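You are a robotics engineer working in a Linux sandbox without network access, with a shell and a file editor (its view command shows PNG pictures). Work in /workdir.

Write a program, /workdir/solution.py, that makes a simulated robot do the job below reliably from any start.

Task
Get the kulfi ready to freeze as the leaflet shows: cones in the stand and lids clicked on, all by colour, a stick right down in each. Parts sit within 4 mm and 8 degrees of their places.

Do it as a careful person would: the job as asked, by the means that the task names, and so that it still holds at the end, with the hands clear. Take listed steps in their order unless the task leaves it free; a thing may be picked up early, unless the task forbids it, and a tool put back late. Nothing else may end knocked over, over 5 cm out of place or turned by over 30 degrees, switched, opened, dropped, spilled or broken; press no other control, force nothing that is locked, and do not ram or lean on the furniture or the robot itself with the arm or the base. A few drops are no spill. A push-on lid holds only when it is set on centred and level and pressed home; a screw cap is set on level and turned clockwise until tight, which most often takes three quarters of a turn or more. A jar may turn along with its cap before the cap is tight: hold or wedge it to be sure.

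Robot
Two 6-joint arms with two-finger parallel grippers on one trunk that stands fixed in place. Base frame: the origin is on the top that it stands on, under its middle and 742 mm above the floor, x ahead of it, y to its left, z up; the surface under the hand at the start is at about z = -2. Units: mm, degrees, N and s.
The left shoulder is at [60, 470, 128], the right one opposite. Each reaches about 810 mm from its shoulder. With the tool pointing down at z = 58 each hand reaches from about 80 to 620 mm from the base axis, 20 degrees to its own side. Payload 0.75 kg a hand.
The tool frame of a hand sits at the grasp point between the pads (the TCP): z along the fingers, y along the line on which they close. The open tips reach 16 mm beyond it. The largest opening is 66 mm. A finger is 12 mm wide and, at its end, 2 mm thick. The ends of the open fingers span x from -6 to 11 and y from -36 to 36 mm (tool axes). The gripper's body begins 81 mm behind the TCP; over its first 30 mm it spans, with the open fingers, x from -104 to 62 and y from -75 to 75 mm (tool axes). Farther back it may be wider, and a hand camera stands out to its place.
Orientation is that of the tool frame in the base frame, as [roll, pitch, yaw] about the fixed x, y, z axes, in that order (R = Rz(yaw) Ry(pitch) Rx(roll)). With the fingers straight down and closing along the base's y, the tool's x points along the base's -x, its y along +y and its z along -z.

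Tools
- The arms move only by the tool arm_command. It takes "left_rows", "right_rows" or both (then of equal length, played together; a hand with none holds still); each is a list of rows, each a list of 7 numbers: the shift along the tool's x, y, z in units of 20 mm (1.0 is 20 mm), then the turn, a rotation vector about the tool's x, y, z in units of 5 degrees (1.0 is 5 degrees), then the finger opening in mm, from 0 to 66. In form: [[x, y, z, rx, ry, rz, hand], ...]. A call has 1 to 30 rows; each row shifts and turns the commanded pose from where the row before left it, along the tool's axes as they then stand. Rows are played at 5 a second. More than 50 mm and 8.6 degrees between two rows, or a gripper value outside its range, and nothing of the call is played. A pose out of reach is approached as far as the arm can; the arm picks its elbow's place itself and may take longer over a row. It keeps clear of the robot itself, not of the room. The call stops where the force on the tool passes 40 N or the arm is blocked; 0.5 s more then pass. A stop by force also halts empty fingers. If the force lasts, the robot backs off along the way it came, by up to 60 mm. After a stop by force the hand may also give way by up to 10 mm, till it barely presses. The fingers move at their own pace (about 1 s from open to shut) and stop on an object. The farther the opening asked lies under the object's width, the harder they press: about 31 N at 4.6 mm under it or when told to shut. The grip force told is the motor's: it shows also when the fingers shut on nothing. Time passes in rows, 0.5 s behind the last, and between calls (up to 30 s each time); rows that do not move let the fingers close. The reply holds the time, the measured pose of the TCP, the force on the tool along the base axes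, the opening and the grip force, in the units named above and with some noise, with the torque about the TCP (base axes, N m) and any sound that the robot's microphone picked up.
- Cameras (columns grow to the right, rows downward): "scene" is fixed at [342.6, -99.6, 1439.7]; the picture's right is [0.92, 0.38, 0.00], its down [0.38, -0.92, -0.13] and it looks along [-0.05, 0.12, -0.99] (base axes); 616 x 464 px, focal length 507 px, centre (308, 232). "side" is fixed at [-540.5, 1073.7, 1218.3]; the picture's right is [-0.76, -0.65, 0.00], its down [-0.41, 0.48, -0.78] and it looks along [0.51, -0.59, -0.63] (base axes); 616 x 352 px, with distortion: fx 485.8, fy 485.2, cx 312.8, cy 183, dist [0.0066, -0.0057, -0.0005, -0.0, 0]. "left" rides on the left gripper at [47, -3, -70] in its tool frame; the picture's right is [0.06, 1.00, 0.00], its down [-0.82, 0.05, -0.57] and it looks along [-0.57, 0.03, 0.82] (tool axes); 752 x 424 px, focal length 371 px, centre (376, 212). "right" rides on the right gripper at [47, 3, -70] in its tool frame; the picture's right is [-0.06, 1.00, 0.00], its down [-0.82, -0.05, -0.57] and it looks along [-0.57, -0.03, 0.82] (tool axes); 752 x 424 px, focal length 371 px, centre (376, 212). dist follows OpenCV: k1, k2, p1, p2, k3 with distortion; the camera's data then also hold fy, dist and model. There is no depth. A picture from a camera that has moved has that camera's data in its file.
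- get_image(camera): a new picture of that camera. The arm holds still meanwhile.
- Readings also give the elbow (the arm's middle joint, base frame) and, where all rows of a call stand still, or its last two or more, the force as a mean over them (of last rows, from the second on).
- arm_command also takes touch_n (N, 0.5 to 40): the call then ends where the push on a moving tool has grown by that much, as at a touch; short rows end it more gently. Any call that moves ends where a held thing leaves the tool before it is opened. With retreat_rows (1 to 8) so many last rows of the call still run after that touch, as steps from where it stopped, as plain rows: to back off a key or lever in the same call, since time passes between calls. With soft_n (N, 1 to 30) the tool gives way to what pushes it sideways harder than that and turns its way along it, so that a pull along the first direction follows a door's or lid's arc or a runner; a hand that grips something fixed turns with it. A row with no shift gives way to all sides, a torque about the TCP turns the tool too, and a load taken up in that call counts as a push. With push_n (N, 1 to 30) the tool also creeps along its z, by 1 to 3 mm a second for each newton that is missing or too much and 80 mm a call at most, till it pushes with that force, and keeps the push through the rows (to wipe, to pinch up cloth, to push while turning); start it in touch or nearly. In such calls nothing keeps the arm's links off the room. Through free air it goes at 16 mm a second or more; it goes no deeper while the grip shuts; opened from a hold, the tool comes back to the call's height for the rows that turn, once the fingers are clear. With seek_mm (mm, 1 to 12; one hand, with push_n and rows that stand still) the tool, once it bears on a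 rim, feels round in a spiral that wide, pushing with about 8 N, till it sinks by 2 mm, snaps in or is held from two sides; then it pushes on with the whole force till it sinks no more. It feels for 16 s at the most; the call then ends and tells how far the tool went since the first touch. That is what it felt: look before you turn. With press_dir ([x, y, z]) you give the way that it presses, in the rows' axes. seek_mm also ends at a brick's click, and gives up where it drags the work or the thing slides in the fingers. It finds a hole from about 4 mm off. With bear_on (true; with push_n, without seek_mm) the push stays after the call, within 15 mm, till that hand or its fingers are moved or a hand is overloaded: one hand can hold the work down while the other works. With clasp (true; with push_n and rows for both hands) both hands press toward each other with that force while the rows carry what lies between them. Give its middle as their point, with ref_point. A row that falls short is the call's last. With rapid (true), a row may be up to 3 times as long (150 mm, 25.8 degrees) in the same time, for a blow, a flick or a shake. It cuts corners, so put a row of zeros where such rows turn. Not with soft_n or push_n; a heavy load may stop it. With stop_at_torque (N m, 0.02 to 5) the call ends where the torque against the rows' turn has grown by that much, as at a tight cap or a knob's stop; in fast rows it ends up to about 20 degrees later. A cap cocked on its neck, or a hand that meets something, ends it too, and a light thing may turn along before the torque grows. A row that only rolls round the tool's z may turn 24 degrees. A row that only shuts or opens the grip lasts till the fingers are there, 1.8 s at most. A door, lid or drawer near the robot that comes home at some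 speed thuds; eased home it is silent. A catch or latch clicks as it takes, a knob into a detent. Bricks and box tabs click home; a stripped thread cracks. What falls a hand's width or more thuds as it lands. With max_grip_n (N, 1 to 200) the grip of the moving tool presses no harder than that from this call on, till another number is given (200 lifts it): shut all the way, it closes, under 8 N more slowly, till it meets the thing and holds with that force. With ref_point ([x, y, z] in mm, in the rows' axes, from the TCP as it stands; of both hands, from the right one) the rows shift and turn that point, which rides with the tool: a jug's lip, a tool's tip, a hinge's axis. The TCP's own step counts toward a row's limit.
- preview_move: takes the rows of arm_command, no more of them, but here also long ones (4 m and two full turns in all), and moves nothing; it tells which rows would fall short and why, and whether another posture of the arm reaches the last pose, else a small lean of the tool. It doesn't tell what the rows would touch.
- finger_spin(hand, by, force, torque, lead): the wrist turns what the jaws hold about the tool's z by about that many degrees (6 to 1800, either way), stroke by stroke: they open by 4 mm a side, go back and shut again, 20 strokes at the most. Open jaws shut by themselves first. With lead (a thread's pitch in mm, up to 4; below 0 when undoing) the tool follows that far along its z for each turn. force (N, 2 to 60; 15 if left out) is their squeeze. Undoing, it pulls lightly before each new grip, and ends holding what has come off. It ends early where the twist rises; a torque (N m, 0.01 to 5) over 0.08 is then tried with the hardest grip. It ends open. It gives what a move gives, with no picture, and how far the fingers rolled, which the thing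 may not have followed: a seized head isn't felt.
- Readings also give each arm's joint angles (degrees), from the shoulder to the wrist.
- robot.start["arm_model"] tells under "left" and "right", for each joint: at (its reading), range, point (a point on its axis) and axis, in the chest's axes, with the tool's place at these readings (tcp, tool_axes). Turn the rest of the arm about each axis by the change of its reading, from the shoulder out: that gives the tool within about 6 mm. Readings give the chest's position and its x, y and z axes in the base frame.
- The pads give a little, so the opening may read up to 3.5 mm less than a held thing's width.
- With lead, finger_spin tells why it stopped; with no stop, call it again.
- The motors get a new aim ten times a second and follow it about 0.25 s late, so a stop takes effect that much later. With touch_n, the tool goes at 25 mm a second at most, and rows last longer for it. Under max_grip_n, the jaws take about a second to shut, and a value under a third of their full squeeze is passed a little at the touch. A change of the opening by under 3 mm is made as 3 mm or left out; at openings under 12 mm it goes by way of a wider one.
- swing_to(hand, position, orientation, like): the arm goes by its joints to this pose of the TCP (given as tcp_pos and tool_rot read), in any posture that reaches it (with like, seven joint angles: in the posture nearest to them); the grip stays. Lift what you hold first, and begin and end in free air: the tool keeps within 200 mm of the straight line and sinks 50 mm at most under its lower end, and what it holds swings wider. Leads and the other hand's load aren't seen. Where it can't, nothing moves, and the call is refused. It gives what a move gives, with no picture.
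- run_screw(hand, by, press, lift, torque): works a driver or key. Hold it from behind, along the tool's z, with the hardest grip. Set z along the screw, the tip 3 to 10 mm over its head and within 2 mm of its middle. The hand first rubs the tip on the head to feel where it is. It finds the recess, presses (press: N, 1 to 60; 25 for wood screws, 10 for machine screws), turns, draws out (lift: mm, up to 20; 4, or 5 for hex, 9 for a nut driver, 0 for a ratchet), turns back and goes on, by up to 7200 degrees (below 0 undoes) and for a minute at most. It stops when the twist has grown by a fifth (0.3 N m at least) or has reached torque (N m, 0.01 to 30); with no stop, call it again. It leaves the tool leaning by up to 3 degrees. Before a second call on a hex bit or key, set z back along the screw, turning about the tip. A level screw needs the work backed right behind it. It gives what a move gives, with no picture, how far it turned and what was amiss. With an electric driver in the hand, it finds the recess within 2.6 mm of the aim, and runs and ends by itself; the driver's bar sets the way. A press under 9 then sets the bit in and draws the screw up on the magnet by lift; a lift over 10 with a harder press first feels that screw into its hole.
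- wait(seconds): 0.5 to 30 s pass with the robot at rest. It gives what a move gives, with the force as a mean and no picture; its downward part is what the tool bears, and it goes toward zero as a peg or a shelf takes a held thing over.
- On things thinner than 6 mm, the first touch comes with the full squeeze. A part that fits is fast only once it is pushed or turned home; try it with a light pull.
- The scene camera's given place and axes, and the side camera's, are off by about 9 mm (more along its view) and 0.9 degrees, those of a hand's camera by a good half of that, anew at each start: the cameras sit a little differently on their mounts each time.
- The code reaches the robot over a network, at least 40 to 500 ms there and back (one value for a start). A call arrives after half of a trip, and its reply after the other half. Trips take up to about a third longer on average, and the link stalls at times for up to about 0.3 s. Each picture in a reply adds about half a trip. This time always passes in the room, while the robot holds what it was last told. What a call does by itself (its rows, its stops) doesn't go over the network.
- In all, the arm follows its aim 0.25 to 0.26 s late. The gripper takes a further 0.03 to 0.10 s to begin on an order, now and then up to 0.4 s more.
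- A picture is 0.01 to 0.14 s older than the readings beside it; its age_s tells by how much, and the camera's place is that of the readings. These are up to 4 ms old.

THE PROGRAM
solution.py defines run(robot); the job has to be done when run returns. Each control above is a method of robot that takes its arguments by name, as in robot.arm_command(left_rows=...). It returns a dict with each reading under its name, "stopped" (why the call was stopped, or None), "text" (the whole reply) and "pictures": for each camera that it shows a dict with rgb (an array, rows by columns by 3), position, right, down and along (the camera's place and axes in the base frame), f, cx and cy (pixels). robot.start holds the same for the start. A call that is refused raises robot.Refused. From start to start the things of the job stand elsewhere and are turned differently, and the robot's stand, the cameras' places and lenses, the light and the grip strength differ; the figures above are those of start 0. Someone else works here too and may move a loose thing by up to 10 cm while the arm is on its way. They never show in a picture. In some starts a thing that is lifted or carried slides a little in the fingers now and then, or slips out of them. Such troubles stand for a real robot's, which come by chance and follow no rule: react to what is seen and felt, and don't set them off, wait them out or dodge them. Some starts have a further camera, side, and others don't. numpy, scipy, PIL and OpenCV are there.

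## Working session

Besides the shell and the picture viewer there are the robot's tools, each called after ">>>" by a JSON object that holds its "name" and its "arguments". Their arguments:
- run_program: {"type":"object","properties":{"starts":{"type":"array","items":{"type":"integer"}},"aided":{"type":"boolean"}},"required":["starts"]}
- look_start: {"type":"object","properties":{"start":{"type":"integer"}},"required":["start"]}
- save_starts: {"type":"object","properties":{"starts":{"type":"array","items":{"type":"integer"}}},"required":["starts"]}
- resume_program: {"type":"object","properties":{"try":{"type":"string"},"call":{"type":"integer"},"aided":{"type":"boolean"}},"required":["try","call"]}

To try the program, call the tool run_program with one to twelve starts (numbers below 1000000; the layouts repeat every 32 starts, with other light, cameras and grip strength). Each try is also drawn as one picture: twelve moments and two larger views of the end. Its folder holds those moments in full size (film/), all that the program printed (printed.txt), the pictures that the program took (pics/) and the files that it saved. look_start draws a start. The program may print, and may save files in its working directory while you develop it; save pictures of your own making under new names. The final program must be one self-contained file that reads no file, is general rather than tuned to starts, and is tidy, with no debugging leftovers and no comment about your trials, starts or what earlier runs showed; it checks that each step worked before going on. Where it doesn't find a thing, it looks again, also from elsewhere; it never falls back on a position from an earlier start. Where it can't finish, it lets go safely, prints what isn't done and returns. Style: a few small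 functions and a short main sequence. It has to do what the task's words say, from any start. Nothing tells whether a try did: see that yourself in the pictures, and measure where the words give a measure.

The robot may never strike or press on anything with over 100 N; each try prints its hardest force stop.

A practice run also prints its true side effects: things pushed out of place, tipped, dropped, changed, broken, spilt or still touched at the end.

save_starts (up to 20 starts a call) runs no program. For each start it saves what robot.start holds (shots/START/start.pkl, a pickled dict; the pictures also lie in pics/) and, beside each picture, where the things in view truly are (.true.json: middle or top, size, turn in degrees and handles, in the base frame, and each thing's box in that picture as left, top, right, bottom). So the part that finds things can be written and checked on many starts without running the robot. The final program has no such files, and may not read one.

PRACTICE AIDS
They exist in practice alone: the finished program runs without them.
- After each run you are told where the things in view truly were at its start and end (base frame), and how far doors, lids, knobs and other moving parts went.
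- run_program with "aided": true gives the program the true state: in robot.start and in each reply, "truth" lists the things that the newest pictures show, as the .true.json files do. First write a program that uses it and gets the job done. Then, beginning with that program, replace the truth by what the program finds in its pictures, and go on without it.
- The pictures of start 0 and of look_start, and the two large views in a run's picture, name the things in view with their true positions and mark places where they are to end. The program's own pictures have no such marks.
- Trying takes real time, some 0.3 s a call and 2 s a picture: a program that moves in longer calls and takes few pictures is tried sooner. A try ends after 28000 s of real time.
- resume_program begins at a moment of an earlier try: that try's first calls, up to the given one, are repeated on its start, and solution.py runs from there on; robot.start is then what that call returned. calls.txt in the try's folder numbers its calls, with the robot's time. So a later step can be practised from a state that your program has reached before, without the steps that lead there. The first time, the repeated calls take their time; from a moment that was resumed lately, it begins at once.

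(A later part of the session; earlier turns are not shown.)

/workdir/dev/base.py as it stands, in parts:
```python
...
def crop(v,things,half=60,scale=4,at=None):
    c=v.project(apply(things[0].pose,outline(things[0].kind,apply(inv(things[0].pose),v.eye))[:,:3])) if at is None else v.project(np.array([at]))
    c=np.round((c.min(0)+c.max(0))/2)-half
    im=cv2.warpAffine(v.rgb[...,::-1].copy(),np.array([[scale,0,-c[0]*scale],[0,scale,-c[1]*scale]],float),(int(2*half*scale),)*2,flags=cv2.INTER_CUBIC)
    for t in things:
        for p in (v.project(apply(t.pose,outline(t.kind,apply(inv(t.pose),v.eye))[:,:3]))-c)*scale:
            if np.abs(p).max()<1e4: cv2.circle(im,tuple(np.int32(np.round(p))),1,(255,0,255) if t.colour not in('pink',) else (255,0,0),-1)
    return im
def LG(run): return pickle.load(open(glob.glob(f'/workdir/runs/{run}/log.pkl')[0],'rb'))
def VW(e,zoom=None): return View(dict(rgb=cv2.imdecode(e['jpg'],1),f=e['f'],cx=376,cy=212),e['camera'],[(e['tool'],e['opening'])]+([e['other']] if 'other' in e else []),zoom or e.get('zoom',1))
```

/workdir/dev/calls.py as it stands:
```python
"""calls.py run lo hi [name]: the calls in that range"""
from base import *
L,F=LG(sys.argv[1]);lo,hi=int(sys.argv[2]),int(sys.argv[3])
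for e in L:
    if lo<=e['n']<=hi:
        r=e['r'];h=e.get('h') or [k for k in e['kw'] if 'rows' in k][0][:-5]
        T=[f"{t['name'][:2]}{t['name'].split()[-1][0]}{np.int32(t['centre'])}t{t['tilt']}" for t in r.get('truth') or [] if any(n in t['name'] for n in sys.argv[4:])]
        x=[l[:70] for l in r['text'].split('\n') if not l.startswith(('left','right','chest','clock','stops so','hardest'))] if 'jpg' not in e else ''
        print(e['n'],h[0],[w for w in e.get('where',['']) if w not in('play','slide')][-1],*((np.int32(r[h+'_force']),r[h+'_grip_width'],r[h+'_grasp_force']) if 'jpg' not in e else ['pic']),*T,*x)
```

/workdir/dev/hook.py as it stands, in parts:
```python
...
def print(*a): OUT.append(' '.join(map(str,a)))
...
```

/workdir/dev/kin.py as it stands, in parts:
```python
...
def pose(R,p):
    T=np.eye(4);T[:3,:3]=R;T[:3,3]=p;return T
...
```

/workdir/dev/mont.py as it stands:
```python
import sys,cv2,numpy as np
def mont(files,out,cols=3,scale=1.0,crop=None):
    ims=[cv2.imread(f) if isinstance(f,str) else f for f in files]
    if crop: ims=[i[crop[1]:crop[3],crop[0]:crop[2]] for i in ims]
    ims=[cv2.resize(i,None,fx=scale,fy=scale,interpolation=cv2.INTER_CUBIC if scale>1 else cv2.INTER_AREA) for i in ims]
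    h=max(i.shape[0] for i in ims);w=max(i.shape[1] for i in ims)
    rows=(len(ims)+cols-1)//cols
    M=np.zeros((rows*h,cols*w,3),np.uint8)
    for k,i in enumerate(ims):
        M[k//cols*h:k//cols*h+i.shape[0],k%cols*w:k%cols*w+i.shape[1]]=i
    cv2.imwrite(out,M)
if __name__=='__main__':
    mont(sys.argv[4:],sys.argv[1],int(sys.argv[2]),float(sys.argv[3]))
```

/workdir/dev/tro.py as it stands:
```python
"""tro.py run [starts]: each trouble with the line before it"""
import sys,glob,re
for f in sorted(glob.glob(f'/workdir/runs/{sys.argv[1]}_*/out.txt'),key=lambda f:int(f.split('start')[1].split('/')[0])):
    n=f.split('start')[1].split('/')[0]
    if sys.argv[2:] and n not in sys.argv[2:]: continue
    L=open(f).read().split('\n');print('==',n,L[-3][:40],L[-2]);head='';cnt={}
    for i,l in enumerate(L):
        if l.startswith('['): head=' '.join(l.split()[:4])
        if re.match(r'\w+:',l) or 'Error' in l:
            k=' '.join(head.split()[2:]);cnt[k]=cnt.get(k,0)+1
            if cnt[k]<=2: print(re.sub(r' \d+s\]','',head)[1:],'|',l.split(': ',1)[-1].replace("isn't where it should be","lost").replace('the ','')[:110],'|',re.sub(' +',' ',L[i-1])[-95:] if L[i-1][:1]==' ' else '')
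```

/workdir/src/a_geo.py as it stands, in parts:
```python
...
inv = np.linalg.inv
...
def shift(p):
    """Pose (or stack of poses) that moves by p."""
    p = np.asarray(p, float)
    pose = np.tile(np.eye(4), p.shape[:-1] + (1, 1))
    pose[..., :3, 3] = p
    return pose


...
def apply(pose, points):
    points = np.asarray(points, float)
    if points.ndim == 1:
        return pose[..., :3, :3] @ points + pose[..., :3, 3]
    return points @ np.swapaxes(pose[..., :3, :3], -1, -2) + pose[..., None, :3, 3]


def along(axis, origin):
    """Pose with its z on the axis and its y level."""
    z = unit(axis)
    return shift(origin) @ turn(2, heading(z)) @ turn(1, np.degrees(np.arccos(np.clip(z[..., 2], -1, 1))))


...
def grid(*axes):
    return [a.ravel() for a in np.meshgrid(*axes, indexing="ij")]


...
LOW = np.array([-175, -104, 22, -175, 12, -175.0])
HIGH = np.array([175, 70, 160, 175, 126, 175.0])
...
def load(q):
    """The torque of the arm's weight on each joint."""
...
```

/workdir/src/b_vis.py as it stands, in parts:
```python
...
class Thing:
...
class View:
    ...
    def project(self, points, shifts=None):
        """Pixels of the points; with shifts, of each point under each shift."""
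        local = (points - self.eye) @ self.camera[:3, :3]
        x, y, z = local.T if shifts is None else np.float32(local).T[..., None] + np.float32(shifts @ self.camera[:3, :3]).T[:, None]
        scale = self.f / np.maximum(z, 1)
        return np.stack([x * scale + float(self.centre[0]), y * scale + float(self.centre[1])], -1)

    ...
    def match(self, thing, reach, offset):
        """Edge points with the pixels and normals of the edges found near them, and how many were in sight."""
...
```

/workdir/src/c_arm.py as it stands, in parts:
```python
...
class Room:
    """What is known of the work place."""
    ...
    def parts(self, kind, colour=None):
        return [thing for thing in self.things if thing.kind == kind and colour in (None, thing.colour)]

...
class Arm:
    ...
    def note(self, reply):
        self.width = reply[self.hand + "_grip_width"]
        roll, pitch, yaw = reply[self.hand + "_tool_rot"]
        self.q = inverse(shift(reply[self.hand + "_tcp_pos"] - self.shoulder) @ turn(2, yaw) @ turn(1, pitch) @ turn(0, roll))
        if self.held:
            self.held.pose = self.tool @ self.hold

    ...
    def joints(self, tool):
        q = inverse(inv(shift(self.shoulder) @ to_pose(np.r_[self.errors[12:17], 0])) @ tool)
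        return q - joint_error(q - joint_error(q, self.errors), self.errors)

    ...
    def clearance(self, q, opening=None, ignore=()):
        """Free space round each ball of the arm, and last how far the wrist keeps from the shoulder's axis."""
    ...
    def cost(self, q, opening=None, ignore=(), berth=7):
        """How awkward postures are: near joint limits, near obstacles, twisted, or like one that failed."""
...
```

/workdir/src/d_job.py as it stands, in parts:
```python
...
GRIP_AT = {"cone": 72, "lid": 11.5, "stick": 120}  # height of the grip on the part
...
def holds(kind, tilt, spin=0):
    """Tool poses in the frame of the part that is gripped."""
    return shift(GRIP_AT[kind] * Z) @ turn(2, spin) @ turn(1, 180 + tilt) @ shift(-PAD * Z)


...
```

View /tmp/m.png

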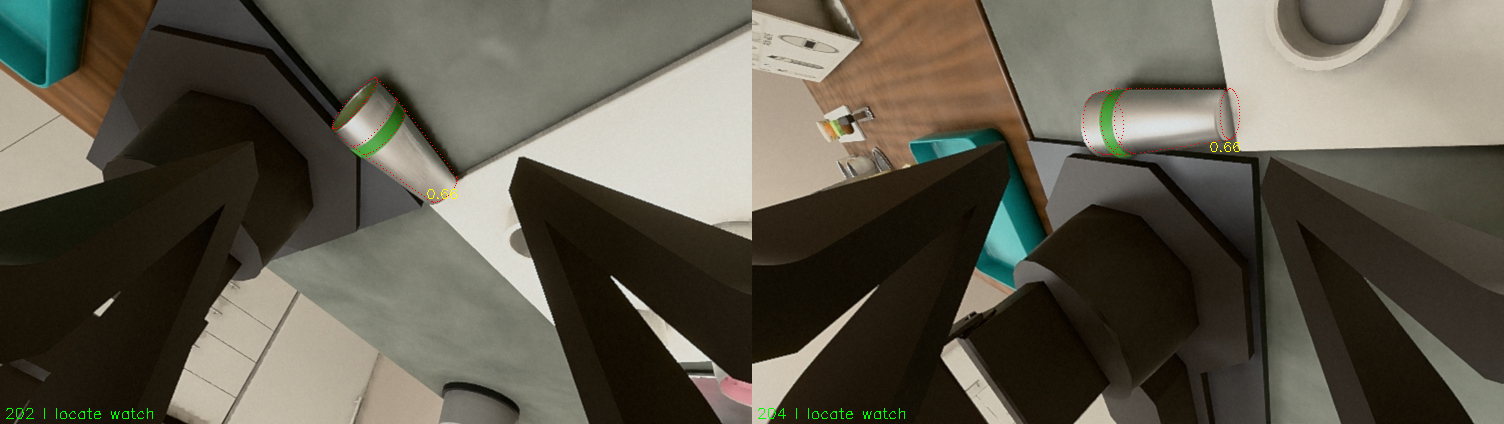

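```bash
cd /workdir/dev && export OMP_NUM_THREADS=1 && cat oor.py; timeout 200 python oor.py 2>&1 | tail -20; cat > rep.py <<'E'
"""rebuild arms and room at call n of a logged run"""
from base import *
import types
def state(run,n):
    L,F=LG(run);st=pickle.load(open('/workdir/shots/0/start.pkl','rb'));R=types.SimpleNamespace(start=st);room=Room();A={h:Arm(R,h,room) for h in('left','right')};A['left'].other,A['right'].other=A['right'],A['left']
    x=[e['cal'] for e in L if 'cal' in e][-1];e=[e for e in L if 'jpg' in e and e['n']<=n][-1]
    for h,er in zip(A,x[6:].reshape(2,-1)):
        A[h].errors=er;A[h].note([k for k in L if k['name']=='arm_command' and k['n']<=n][-1]['r']);p=[k for k in L if 'jpg' in k and k['h']==h][0];A[h].mount=inv(p['tool'])@p['camera']
    room.stand=Thing('stand',None,e['stand']);room.things=[Thing(*t) for t in e['things']];room.surveyed=True
    return L,F,room,A
E
cat > q3.py <<'E'
from rep import *
L,F,room,A=state('015_start8',216);arm=A['left'];arm.other.q=np.array([10,-12,75,0,90,0.]);t=room.parts('cone','green')[0]
for at in (72,55,40,25,12):
  for gape in (62,50):
    GRIP_AT['cone']=at
    tilt,spin=grid(np.r_[-125:-44:5,45:126:5],np.r_[-30:31:10,150:211:10])
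    take=along(t.pose[:3,2],t.pose[:3,3])@holds('cone',tilt,spin);q=arm.joints(take);g=arm.clearance(q,gape,[t]);m=np.minimum(q-LOW,HIGH-q).min(-1)
    c=sum(arm.cost(arm.joints(tool),gape,[t]) for tool in (take,take@shift(-60*Z),shift(85*Z)@take))
    i=np.argmax(np.where(m>0,g.min(-1),-999));print(at,gape,tilt[i],spin[i],q[i].round(),g[i].min().round(1),g[i].argmin(),c.min().round())
E
python q3.py
```

```text
from base import *
for f in sorted(glob.glob(f'/workdir/runs/{sys.argv[1]}_*/log.pkl')):
    L,F=pickle.load(open(f,'rb'))
    for e in L:
        for l in e['r']['text'].split('\n'):
            if 'aims' in e and ('reach' in l or not l.startswith(('left','right','chest','clock','stops so','hardest','heard: snap','stopped'))): print(f[14:-8],e['n'],e['q'].round(),e['where'][-3:-1],l[-110:],[k for k in e['r'] if 'reach' in k or 'heard' in k])
Traceback (most recent call last):
  File "/workdir/dev/oor.py", line 2, in <module>
    for f in sorted(glob.glob(f'/workdir/runs/{sys.argv[1]}_*/log.pkl')):
                                               ~~~~~~~~^^^
IndexError: list index out of range
72 62 -120 30 [ -31.   11.  139.   12.   76. -128.] -10.0 3 1590.0
72 50 115 210 [-28.   8. 139.  10.  74.  55.] -5.1 2 2388.0
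55 62 -125 30 [ -37.   15.  136.   11.   78. -132.] -4.3 1 1344.0
55 50 -125 30 [ -37.   15.  136.   11.   78. -132.] 0.4 1 225.0
40 62 -125 30 [ -39.   16.  133.    9.   79. -133.] 2.3 2 161.0
40 50 -95 30 [ -20.    3.  140.   -4.   68. -113.] 5.4 2 107.0
25 62 -125 20 [ -45.   13.  135.   11.   76. -143.] 5.2 2 96.0
25 50 -120 10 [ -47.    6.  140.   13.   69. -150.] 10.2 11 57.0
12 62 -105 10 [ -41.   -2.  144.    7.   61. -141.] 5.9 11 71.0
12 50 -125 10 [ -51.   11.  136.   13.   73. -153.] 9.9 2 43.0
```

```bash
cd /workdir && python - <<'E'
import glob,re,numpy as np
from collections import defaultdict
D=defaultdict(list)
for f in sorted(glob.glob('runs/015_*/out.txt')):
    L=open(f).read().split('\n');post=False
    for i,l in enumerate(L):
        if l.startswith('['): post=False;k=l.split()[2]
        if l.startswith('   E'): post=True
        m=re.match(r'   M (\w+) (\w+) (\[.*?\]) ([\d.]+) \[(.*?)\] z ([-\d.]+)',l)
        if m and k=='stick':
            key=(m[1],m[2],post);D[key].append((float(m[4]),float(m[6]),f[14:-8],m[3]))
for k,v in D.items():
    z=np.median([x[1] for x in v]);print(k,len(v),np.percentile([x[0] for x in v],[0,10,50]).round(2),z,[x for x in v if abs(x[1]-z)>4 or x[0]<.5])
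E
python - <<'E'
import json,numpy as np
L=json.load(open('/workdir/dev/layouts.json'))
print({t['name']:t['size'] for T in L.values() for t in T if 'cone' != t['name'][-4:] and t['name'][-3:]!='lid'})
xs=np.arange(60,301,30);ys=np.arange(-330,331,30);G=np.zeros((len(xs),len(ys)),int)
for T in L.values():
    for t in T:
        if t['size'][0]>100:
            a=np.radians(t['yaw']);X,Y=np.meshgrid(xs-t['centre'][0],ys-t['centre'][1],indexing='ij')
            G+=(abs(X*np.cos(a)+Y*np.sin(a))<t['size'][0]/2+30)&(abs(-X*np.sin(a)+Y*np.cos(a))<t['size'][1]/2+30)
np.set_printoptions(linewidth=200);print(ys);print(np.c_[xs,G])
E
```

```text
('locate', 'stick', False) 35 [0.4  0.46 0.64] -44.0 [(0.46, -42.0, '0', '[560, 562]'), (0.48, -51.5, '11', '[674, 676]'), (0.47, -54.0, '11', '[713, 715]'), (0.48, -51.7, '11', '[731, 733]'), (0.64, -54.2, '13', '[580, 582]'), (0.4, -51.9, '7', '[582, 584]'), (0.48, -47.9, '7', '[606, 608]'), (0.44, -55.1, '7', '[690, 692]'), (0.46, -55.2, '7', '[703, 705]'), (0.48, -43.1, '9', '[516, 518]')]
('pick', 'stick', False) 34 [0.35 0.45 0.8 ] -48.05 [(0.8, -42.0, '0', '[528]'), (0.46, -52.4, '0', '[604]'), (0.62, -40.9, '1', '[629]'), (0.38, -47.1, '1', '[660]'), (0.81, -44.0, '1', '[674]'), (0.48, -56.2, '11', '[646]'), (0.69, -54.9, '11', '[678]'), (0.45, -58.1, '11', '[718]'), (0.38, -51.7, '11', '[735]'), (0.79, -53.7, '13', '[584]'), (0.69, -53.1, '7', '[521]'), (0.84, -42.1, '7', '[553]'), (0.64, -56.6, '7', '[610]'), (0.47, -51.4, '7', '[661]'), (0.35, -55.1, '7', '[694]'), (0.8, -40.4, '9', '[582]')]
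('line_up', 'lid', False) 32 [0.67 0.73 0.8 ] 25.85 []
('line_up', 'stick', False) 32 [0.73 0.84 0.9 ] 77.35 [(0.88, 86.1, '0', '[612, 614]'), (0.89, 81.8, '0', '[644, 647]'), (0.87, 71.7, '1', '[637, 639]'), (0.73, 72.4, '11', '[654, 656]'), (0.84, 83.8, '11', '[687, 689]'), (0.92, 83.9, '13', '[592, 594]'), (0.9, 84.2, '7', '[529, 531]'), (0.73, 82.5, '7', '[618, 620]'), (0.84, 72.8, '7', '[638, 640]'), (0.88, 86.0, '7', '[670, 672]'), (0.88, 83.5, '7', '[715, 717]'), (0.88, 73.1, '9', '[549, 552]'), (0.91, 70.6, '9', '[590, 593]')]
('locate', 'stick', True) 30 [0.77 0.82 0.85] -43.0 []
{'kulfi stand': [230.0, 150.0, 54.0], 'kulfi stick': [6.0, 6.0, 135.0], 'lid board': [250.0, 280.0, 42.0]}
[-330 -300 -270 -240 -210 -180 -150 -120  -90  -60  -30    0   30   60   90  120  150  180  210  240  270  300  330]
[[ 60   0   0   0   0   0   0   0   0   0   0   0   0   0   0   0   0   0   0   0   0   0   0   0]
 [ 90   0   0   0   0   0   0   0   0   0   0   0   0   0   0   0   0   0   0   0   0   0   0   0]
 [120   0   0   0   0   0   1   0   1   0   0   1   0   0   0   0   0   0   0   0   0   0   0   0]
 [150   1   0   0   0   0   1   3   4   5   6   4   1   0   0   0   0   0   0   0   0   0   0   0]
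 [180   2   2   2   3   4   5   6   9  13  13  12  10   7   6   1   1   1   0   0   0   0   0   0]
 [210   4   3   3   3   5  10  16  17  19  19  18  17  16  10   8   5   2   1   0   0   0   0   0]
 [240   4   4   4   5  10  14  20  24  27  28  28  24  23  18  14   8   4   1   0   0   0   0   0]
 [270   4   4   4   5  11  18  24  27  29  29  30  29  28  21  17  10   5   0   0   0   0   0   0]
 [300   4   4   4   5  10  20  27  29  31  31  31  30  27  23  17  11   4   0   0   0   0   0   0]]
```

```bash
cd /workdir/dev && export OMP_NUM_THREADS=1 && cat > q4.py <<'E'
from base import *
out=[]
for run,ns in (('7',(582,584,690,692,694)),('11',(713,715,718,735,646))):
    L,F=LG('015_start'+run)
    for n in ns:
        e=[e for e in L if e['n']==n][0];v=VW(e)
        f=max([f for f in F if n in f[0] and f[1]=='stick'],key=lambda f:f[4]);t=Thing(*f[1:5])
        im=crop(v,[],80,2,at=apply(t.pose,95*Z));c=np.round(v.project(np.array([apply(t.pose,95*Z)])))[0]-80
        for z in (135,100,60,32): cv2.circle(im,tuple(np.int32((v.project(np.array([apply(t.pose,z*Z)]))[0]-c)*2)),2,(255,0,0),-1)
        cv2.putText(im,f'{n} {f[4]:.2f}',(5,15),0,.5,(0,255,0));out.append(im)
mont(out,'/tmp/m.png',5)
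E
python q4.py
```

```text
(no output)
```

View /tmp/m.png

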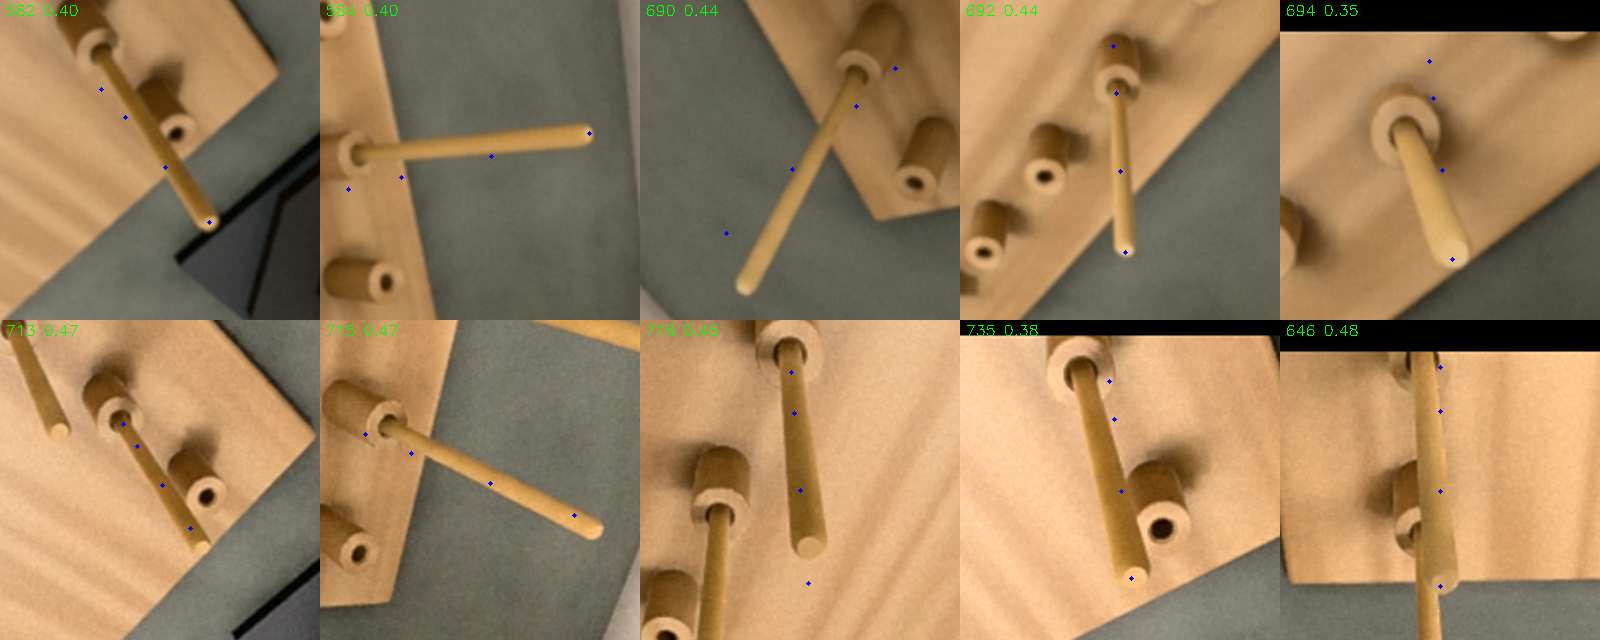

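```bash
cd /workdir/dev && export OMP_NUM_THREADS=1 && python calls.py 015_start10 175 183 "orange kulfi cone"; python - <<'E'
from base import *
L,F=LG('015_start10')
for e in L:
    if 175<=e['n']<=182 and 'aims' in e: print(e['n'],e['aims'][-1].round(1),(e['q']-e['aims'][-1]).round(1),e['tool'][:3,3].round(1),e['r']['left_wrist_torque'])
E
ls ../runs/015_start10/film; python show.py 015_start10 163 165 187 s.7 plain
```

```text
175 l enter [  4 -12  -2] 40.3 19.1 orc[ 323 -119   90]t2
176 l enter [ 2 -7 -4] 40.3 19.2 orc[ 323 -119   90]t2
177 l enter [ 0 -1  3] 40.3 19.5 orc[ 323 -119   81]t3
178 l enter [ 0 -1  3] 40.3 18.4 orc[ 323 -114   61]t1
179 l enter [0 0 3] 40.3 18.8 orc[ 325 -116   47]t11
180 l enter [-4  0  8] 40.3 18.8 orc[ 326 -119   42]t18
181 l grip [0 3 0] 54.3 0.1 orc[ 324 -119   42]t19
182 l let_go [  4 -11  -4] 54.3 0.2 orc[ 324 -119   42]t19
183 l travel [ 1 -1 -2] 54.3 0.1 orc[ 324 -119   42]t19
175 [-67.   26.6  84.5   8.9  10.3  -9. ] [ 0.1  2.6  0.  -1.1  0.5  1. ] [ 312.5 -114.2  123.5] [0.09, -0.03, -0.02]
176 [-66.9  26.7  84.2   9.2  10.3  -9.3] [ 0.   2.5  0.3 -0.5  0.4  0.5] [ 312.7 -114.4  123.9] [0.24, 0.12, 0.06]
177 [-66.9  29.7  85.3  10.6   8.7 -10.8] [ 0.   0.1  0.4 -1.4 -0.2  1.7] [ 312.3 -113.8  114.3] [0.27, 0.13, 0.06]
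178 [-66.9  31.1  86.3  13.8   7.8 -14. ] [ 0.1 -0.1  0.4  0.8 -0.1 -1.2] [ 313.  -110.    95.2] [0.09, 0.14, 0.06]
179 [-66.9  32.4  86.9  18.5   7.8 -18.8] [-0.2 -0.3  0.1  2.   0.2 -2.2] [ 312.4 -107.5   81.1] [0.07, 0.11, 0.05]
180 [-66.8  33.2  87.3  23.6   7.8 -23.8] [-0.6 -0.7  0.4  3.6 -0.6 -4.2] [ 311.5 -106.6   74.5] [-0.03, 0.19, 0.05]
181 [-66.8  33.2  87.3  23.6   7.8 -23.8] [-0.6 -0.7  0.3  2.9 -0.5 -3.6] [ 311.3 -106.7   74.4] [-0.13, -0.07, -0.06]
182 [-68.   18.8  99.1  29.6   7.9 -30.9] [ 0.1  2.2 -0.1  1.6  0.2 -1.4] [290.3 -63.  113.2] [-0.25, 0.02, -0.08]
00_0s.png
01_53s.png
02_99s.png
03_162s.png
04_263s.png
05_410s.png
06_572s.png
07_833s.png
08_999s.png
09_1238s.png
10_1451s.png
11_1720s.png
```

View /tmp/m.png

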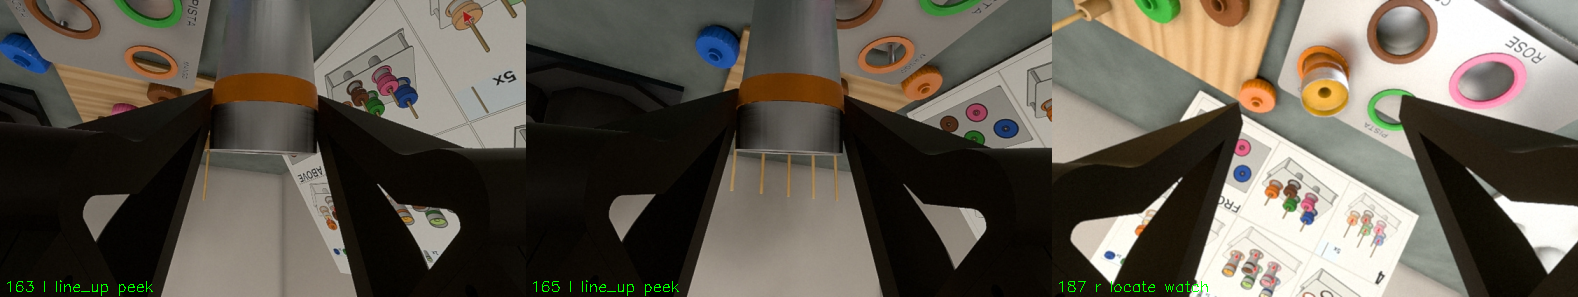

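```bash
cd /workdir/dev && export OMP_NUM_THREADS=1 && cat > slips.py <<'E'
from base import *
for f in sorted(glob.glob(f'/workdir/runs/{sys.argv[1]}_*/log.pkl')):
    try: L,F=pickle.load(open(f,'rb'))
    except Exception: continue
    k=0
    for i,e in enumerate(L):
        if 'grip' in e.get('where',[]) and 'pick' in e['where'] and 'swing_upright' not in e['where']: k+=1;t0=e['r']['clock'];z0=e['tool'][:3,3]
        if e['r'].get('stopped'): print(f[14:-8],e['n'],'pick',k,round(e['r']['clock']-t0,1) if k else '',e.get('where'),(e['tool'][:3,3]-z0).round() if 'tool' in e and k else '',e['r']['stopped'][:90])
E
python slips.py '01[2345]'; python tro.py 015 11 2; cat ../runs/015_start11/printed.txt | cut -c1-400 | tail -5
```

```text
012_start0 50 pick 0  ['calibrate', 'go_best', 'travel', 'play']  stopped in row 19 (right hand): the arm was blocked (upper arm on something outside); the 
012_start1 227 pick 5 50.6 ['run', 'pick', 'travel', 'play'] [ -58. -702.  148.] stopped in row 15 (right hand): the arm was blocked (upper arm on something outside); the 
012_start1 346 pick 9 52.7 ['run', 'pick', 'travel', 'play'] [-186. -281.  235.] stopped in row 9 (right hand): the arm was blocked (upper arm on something outside); the c
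015_start0 330 pick 6 36.6 ['click_on', 'slide', 'slide', 'play'] [116. 298.  67.] stopped in row 9 (right hand): the force on the tool passed its limit at 40 N (the reading
015_start11 240 pick 4 9.0 ['fit_part', 'pick', 'swing_upright', 'grip'] [167.  37. 183.] stopped in row 2 (left hand): the held thing left the tool; the commanded pose is now the 
015_start11 280 pick 4 88.4 ['pick', 'slide', 'slide', 'play'] [157.  63.  22.] stopped in row 3 (left hand): the force on the tool passed its limit at 54 N (the readings
015_start11 297 pick 4 127.3 ['pick', 'slide', 'slide', 'play'] [156.  57.  21.] stopped in row 4 (left hand): the force on the tool passed its limit at 47 N (the readings
015_start2 206 pick 3 2.5 ['pick', 'slide', 'slide', 'play'] [-1.  0. 48.] stopped in row 8 (left hand): the held thing left the tool; the commanded pose is now the 
== 2 Not done: brown lid, orange lid, blue st [658 1268s] cpu 87 real 1860
194 cone green | left arm fell short: stopped in row 8 (left hand): held thing left tool; commanded pose is now measured one |  M pick cone [201] 0.75 [0. 0.3 0.4] z -54.1 d[-5.4 -2.5 -0.4] tilt 0/0.3 gr
230 found cone | green cone lost | 
236 cone green | it is caught on its way in |  20:0.4,21.1 12:0.4,15.5 6:1.1,7.9 3:0.9,1.7 2:0.4,1.8 -9:6.5,-5.1
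395 lid pink | pink lid lost |  M pick lid [403] 0 [0. 0. 0.] z -42.5 d[ 3.9 52.7 -1.5] tilt 0/0.7 pi
426 found lid | pink lid lost | 
506 lid brown | it doesn't click | -13:0.1,-12.6 -13F10:1.4,-13.3 -13F18:2.2,-15.6 -13F26:2.4,-15.8 -13F34:3.2,-16.5 -13:0.9,-12.2
541 lid brown | it doesn't click | -13:0.4,-11.5 -13F10:1.0,-12.0 -13F18:0.5,-14.7 -13F26:0.1,-18.7 -13F34:0.2,-19.8 -13:0.6,-12.6
== 11 The kulfi is ready to freeze. [810 1740s] cpu 100 real 2276
224 cone green | left arm fell short: stopped in row 2 (left hand): held thing left tool; commanded pose is now measured one |  M pick cone [232] 0.7 [ 1.3 -0.1 2.1] z -42.5 d[-1.2 -1.7 0.9] tilt 84/83.8 gr
263 found cone | green cone lost | 
269 cone green | left arm fell short: stopped in row 3 (left hand): force on tool passed its limit at 54 N (readings are from a |  M pick cone [277] 0.62 [ 0.5 -0.6 3. ] z -31.7 d[-1.2 -1. 0.2] tilt 84/83.9 gr
395 lid orange | orange lid lost |  M pick lid [401] 0 [0. 0. 0.] z -43.9 d[-56.4 5.4 -0.1] tilt 0/0.5 or
424 found lid | orange lid lost | 
711 stick brown | grip missed it |  M pick stick [718] 0.45 [12.4 7.7 -4. ] z -58.1 d[-5.8 -6.4 13.7] tilt 0/3.3 ku
728 stick brown | brown stick lost |  M pick stick [735] 0.38 [0. 0. 0.] z -51.7 d[4. 0.2 7.3] tilt 3/2.8 ku
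The kulfi is ready to freeze.
[810 1740s] cpu 100 real 2276
```

```bash
cd /workdir/dev && export OMP_NUM_THREADS=1 && python calls.py 015_start11 236 241 "green kulfi cone"; python calls.py 015_start11 278 281 "green kulfi cone"; python calls.py 015_start11 331 338 "green kulfi cone"; sed -n '/^\[269/,/^\[3[4-9]/p' ../runs/015_start11/out.txt | cut -c1-150; python - <<'E'
from base import *
for f in sorted(glob.glob(f'/workdir/runs/015_*/log.pkl')):
    L,F=pickle.load(open(f,'rb'))
    for i,e in enumerate(L):
        if e['kw'].get('max_grip_n')==5:
            s=''
            for k in L[i-1:i+4]:
                T=[t for t in k['r'].get('truth') or [] if t['name'].endswith('cone')]
                if T: t=max(T,key=lambda t:t['centre'][2]);s+=f" | F{k['r']['left_grasp_force']} w{k['r']['left_grip_width']} t{t['tilt']} z{t['centre'][2]:.0f}"
            print(f[23:-8],s)
E
python show.py 015_start11 273 275 277 s.7
```

```text
236 l grip [1 1 4] 40.5 33.0 grc[128 241   8]t84
237 l pick [ 0 -1 -7] 40.5 33.0 grc[128 240  93]t84
238 l travel [-4  5 -5] 40.5 32.6 grc[293 278 198]t100
239 l grip [-2  4 -3] 40.9 7.1 grc[294 279 198]t99
240 l grip [ 1 -2  1] 26.8 0.1 grc[250 263  18]t84 stopped in row 2 (left hand): the held thing left the tool; the comman
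241 l grip [ 0  1 -1] 0.0 26.0 grc[250 263  18]t84
278 l pick [1 0 5] 62.0 0.0 grc[250 263  18]t84
279 l pick [ 0  0 14] 62.3 1.1 grc[250 263  18]t84
280 l pick [-2  1  7] 62.3 0.6 grc[250 263  18]t84 stopped in row 3 (left hand): the force on the tool passed its limit a
281 l grip [-3  2  2] 62.3 0.7 grc[250 263  18]t84
331 l pick [ -3 -18  27] 60.9 0.0 grc[254 250  17]t84
332 l grip [ 0 -3  7] 40.0 32.6 grc[254 252  18]t84
333 l pick [ 0  0 -6] 40.0 32.5 grc[253 253 102]t85
334 l travel [ 0 -1 -6] 40.0 32.9 grc[276 239 202]t110
335 l grip [ 0  0 -6] 39.6 3.1 grc[268 267 158]t2
336 l grip [ 0 -1 -5] 39.6 2.1 grc[268 267 158]t2
337 l grip [ 0  0 -5] 39.6 2.7 grc[268 267 158]t2
338 l grip [ 0  0 -5] 38.9 31.0 grc[268 267 158]t2
[269 592s] cone green 84 [261. 292.  19.]
   M locate cone [272, 274] 0.72 [-1.   1.6 -0.2] z -34.8 d[-0.6 -1.6  3.2] tilt 84/83.8 gr
   M pick cone [277] 0.62 [ 0.5 -0.6  3. ] z -31.7 d[-1.2 -1.   0.2] tilt 84/83.9 gr
fit_part: the left arm fell short: stopped in row 3 (left hand): the force on the tool passed its limit at 54 N (the readings are from after the stop)
[286 630s] cone green 84 [260. 293.  22.]
   M locate cone [290, 292] 0.5 [-1.3  1.1 -3.4] z -34.8 d[ 0.1 -2.1  3.4] tilt 84/84.2 gr
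   M pick cone [294] 0.74 [ 1.3 -1.7  3.1] z -30.3 d[-1.  -0.4 -0.2] tilt 84/85.3 gr
fit_part: the left arm fell short: stopped in row 4 (left hand): the force on the tool passed its limit at 47 N (the readings are from after the stop)
[303 668s] cone green 85 [260. 293.  22.]
   M locate cone [306, 308] 0.79 [-0.5  1.5 -2.6] z -34.9 d[-0.5 -2.   3.2] tilt 84/83.7 gr
   M pick cone [310] 0.85 [ 0.7 -1.7  1.8] z -32.3 d[-1.3 -0.2  1.1] tilt 84/84.4 gr
fit_part: the grip missed it
[320 707s] cone green 84 [260. 293.  21.]
   M locate cone [323, 325] 0.71 [  0.  -10.9  -3.1] z -35.9 d[ 0.2 -1.7  4.4] tilt 84/84.0 gr
   M pick cone [328] 0.67 [ 1.5 -1.   3.4] z -32.7 d[-1.6 -0.6  1.1] tilt 84/83.8 gr
   M line_up ring [341, 343] 0.92 [ 0.4 -0.2 -0.8] z -0.8 lean 0.5
   M line_up cone [345] 0.9 [ 0.8 -1.3 -6.9] z 17.5 d[ 0.8 -1.6 -0. ] tilt 1/1.6 gr
   E [-64.  30.  63.   1.  72.  -9.] hold [ 0.4 -0.1 15.1] [-13.5  -0.7] 38.9
     20:0.5,20.0 12:1.0,12.2 6:0.6,7.1 3:0.7,-1.0 2:0.4,1.5 -9:0.8,-9.3 -25:0.7,-24.5 -38:0.2,-39.1 -47:0.6,-46.3
   M locate cone [359, 361] 0.85 [-0.1 -1.3  2.4] z -46.4 d[ 0.7  0.1 -1.1] tilt 0/0.4 gr
[361 796s] cone orange 0 [416. 161.  70.]
0  | F30.8 w40.0 t70 z189 | F6.0 w40.8 t39 z176 | F3.2 w40.8 t17 z170 | F3.8 w40.8 t17 z170 | F28.5 w40.0 t17 z170
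10  | F19.0 w40.3 t50 z173 | F6.0 w40.7 t18 z163 | F4.1 w40.7 t18 z163 | F4.5 w40.7 t18 z163 | F19.5 w40.3 t18 z163
10  | F19.6 w40.7 t96 z195 | F5.2 w38.7 t22 z148 | F4.3 w38.9 t22 z148 | F4.0 w38.9 t22 z148 | F19.1 w38.5 t22 z148
10  | F19.7 w39.2 t96 z195 | F5.0 w38.9 t1 z155 | F3.8 w38.9 t1 z155 | F3.7 w38.9 t1 z155 | F19.4 w38.7 t1 z155
11  | F32.6 w40.5 t100 z198 | F7.1 w40.9 t99 z198 | F0.1 w26.8 t0 z43 | F26.0 w0.0 t0 z43 | F0.2 w20.0 t0 z43
11  | F32.9 w40.0 t110 z202 | F3.1 w39.6 t2 z158 | F2.1 w39.6 t2 z158 | F2.7 w39.6 t2 z158 | F31.0 w38.9 t2 z158
13  | F22.5 w40.2 t75 z187 | F6.1 w40.7 t3 z163 | F2.1 w40.9 t3 z163 | F2.8 w40.9 t3 z163 | F22.5 w40.5 t3 z163
5  | F20.8 w40.2 t60 z187 | F5.4 w40.6 t10 z171 | F2.3 w40.8 t10 z171 | F1.7 w40.8 t10 z171 | F19.0 w40.2 t10 z171
7  | F27.2 w39.4 t55 z174 | F3.4 w39.4 t13 z162 | F4.2 w39.4 t13 z162 | F3.9 w39.4 t13 z162 | F26.9 w38.6 t14 z162
7  | F28.0 w38.2 t66 z178 | F5.3 w39.0 t20 z161 | F5.4 w39.0 t20 z161 | F5.3 w39.0 t20 z161 | F27.0 w38.6 t20 z161
7  | F27.8 w40.2 t65 z179 | F5.2 w40.6 t33 z166 | F4.6 w40.6 t33 z166 | F4.8 w40.6 t33 z166 | F26.1 w40.2 t32 z165
8  | F23.2 w39.2 t95 z194 | F4.3 w38.9 t8 z153 | F4.2 w38.9 t8 z153 | F4.0 w38.9 t8 z153 | F23.5 w38.6 t8 z153
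9  | F27.5 w40.3 t87 z196 | F5.1 w40.9 t18 z167 | F4.8 w40.9 t18 z167 | F5.0 w40.9 t18 z167 | F25.9 w40.3 t18 z167
```

View /tmp/m.png

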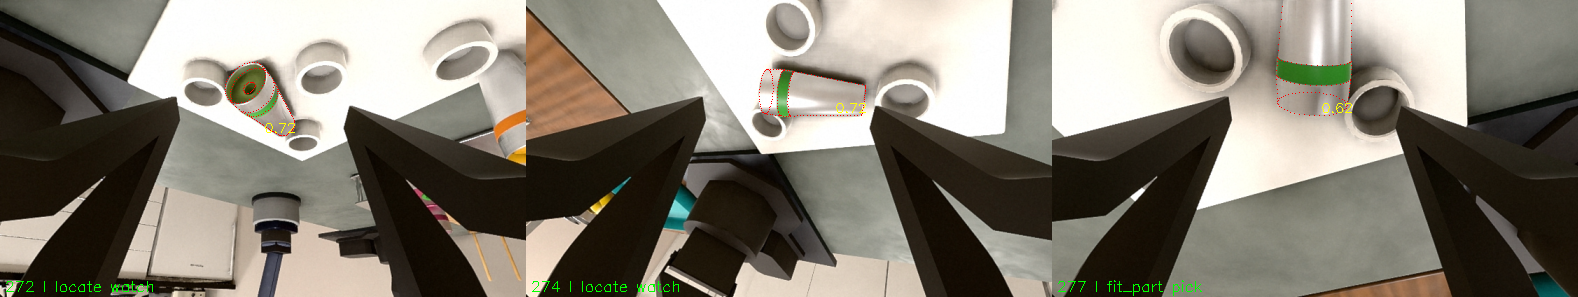

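```bash
cd /workdir && grep -B2 "caught" runs/015_*/out.txt | cut -c10-210 | grep -v caught | sed 's/out.txt-//'; for s in 0 1 2 4 5 7 9 11 13; do echo -n "$s: "; grep -o "\-13[F0-9]*:[0-9.,-]*\*" runs/015_start$s/out.txt | grep F | cut -d: -f1 | tr '\n' ' '; done; cd dev; python - <<'E'
from base import *
L,F=LG('015_start2')
for e in L:
    if 255<=e['n']<=275 and 'aims' in e and 'enter' in e['where']: print(e['n'],e['aims'][-1].round(1),(e['q']-e['aims'][-1]).round(1),e['tool'][:3,3].round(1),e['r']['left_force'])
import re
D={}
for f in glob.glob('/workdir/runs/015_*/out.txt'):
    for l in open(f):
        for m in re.finditer(r' (-\d+):([\d.]+),(-?[\d.]+)',l):
            D.setdefault(int(m[1]),[]).append((float(m[2]),float(m[3])-int(m[1])))
for k in sorted(D): A=np.array(D[k]);print(k,len(A),np.percentile(A[:,0],[50,90,97,100]),np.percentile(A[:,1],[0,50,90,97,100]))
E
```

```text
start1/   E [ 61.  33.  61.   7.  76. 151.] hold [-4.1 -0.4 13.2] [10.6  1.7] 42.1
start1/     20:1.0,18.0 12:0.9,14.8 6:1.5,3.9 3:0.6,1.2 2:1.2,1.5 2:1.0,1.0 2:0.9,2.3 2:0.9,2.3 2:0.9,2.3 2:0.3,2.7 -6:3.9,-1.5

start10/   E [68. 31. 60. -7. 72. 36.] hold [0.5 0.1 6.1] [-18.7   2.6] 38.3
start10/     20:2.3,35.4 12:4.6,10.6 6:3.9,10.4 3:2.2,-1.8 2:1.5,-0.8 2:1.6,-2.0 2:1.2,-1.6 2:1.3,-1.7 2:1.9,-1.7 2:2.4,-1.8 -9:2.0,-6.1 -25:2.6,-20.5

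start2/   E [-68.  32.  61.  16.  70. 137.] hold [ 0.7 -0.5 10.3] [12.1 -0.1] 40.1
start2/     20:0.4,21.1 12:0.4,15.5 6:1.1,7.9 3:0.9,1.7 2:0.4,1.8 -9:6.5,-5.1

start7/   E [66. 10. 73. -0. 87.  9.] hold [10.   2.2 -2.3] [-2.6 -0. ] 4.7
start7/     20:0.1,20.1 12:0.9,9.3 6:1.3,7.3 3:0.9,3.5 2:2.0,0.4 2:1.9,3.8 2:0.4,1.8 -9:1.3,-4.1

start9/   E [64. 28. 49.  1. 79. -2.] hold [2.2 0.1 2.1] [-28.1  -0.3] 4.6
start9/     20:1.8,20.5 12:2.6,12.8 6:1.0,1.6 3:0.9,2.6 2:0.8,1.3 2:0.1,1.8 -9:0.8,-6.8 -25:1.5,-25.2 -83:0.3,-79.5
0: -13F34 -13F26 -13F18 -13F26 -13F18 1: -13F18 -13F34 -13F10 -13F18 -13F26 2: -13F26 -13F18 -13F26 -13F18 4: -13F26 5: 7: -13F34 -13F10 -13F26 -13F26 -13F26 9: -13F26 -13F18 -13F18 -13F18 -13F18 11: -13F26 -13F18 -13F34 -13F34 -13F26 13: -13F10 -13F26 -13F26 -13F18 -13F10 256 [-65.8  37.4  49.1   9.8  81.3 141.1] [-0.2  0.3  0.6  0.2 -0.1 -0.5] [327.6 -22.6 151.6] [-7.4, 15.9, -5.8]
257 [-65.9  36.1  51.5   9.9  79.3 140.8] [-0.1  1.7 -0.8 -0.1  1.   0.2] [327.6 -22.4 145.9] [4.8, -9.1, 3.4]
258 [-66.   35.6  52.7  10.2  78.1 140.4] [ 0.1  2.2 -0.6 -0.2  0.7  0.6] [328.8 -22.2 138.3] [5.1, -12.4, 3.3]
259 [-66.1  34.8  53.3  10.   77.6 140.3] [0.1 3.  0.  0.1 0.3 0.3] [327.8 -21.9 132.1] [9.4, -17.1, 2.7]
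260 [-65.9  34.8  53.5   9.9  77.4 140.3] [-0.   2.6  0.5  0.  -0.2 -0.1] [327.5 -22.  132.3] [3.1, -8.0, -1.5]
261 [-66.   37.4  55.4  10.3  75.4 140.2] [ 0.2  0.3 -0.5  0.5 -0.3 -0.3] [332.5 -23.5 125.2] [7.9, -12.0, 12.1]
275 [ -57.9   27.1   65.3  -12.6   65.5 -137.4] [-0.2  2.8  0.1  0.3  0.3 -0.2] [329.6 -18.1 149.8] [7.8, -13.7, 1.3]
-92 30 [1.1  2.32 2.74 3.7 ] [-0.4   1.6   2.11  2.29  2.9 ]
-83 31 [0.9 1.5 1.7 1.7] [-3.5  -0.2   0.7   2.42  3.5 ]
-47 54 [ 0.8  1.4  3.2 11.3] [-1.2   0.7   1.37  1.58  2.6 ]
-38 54 [ 0.8   1.4   3.32 10.2 ] [-4.2  -0.3   1.04  1.68  2.  ]
-25 86 [0.7  1.6  2.16 5.5 ] [-3.9  0.2  1.6  2.   4.5]
-13 87 [0.8  2.04 2.44 3.  ] [-3.8   0.4   2.42  5.34  7.7 ]
-9 88 [0.7  1.53 1.94 6.5 ] [-3.3   0.4   1.63  3.18  4.9 ]
-6 45 [0.7  1.36 1.8  3.9 ] [-1.7   0.1   1.26  2.12  4.5 ]
```

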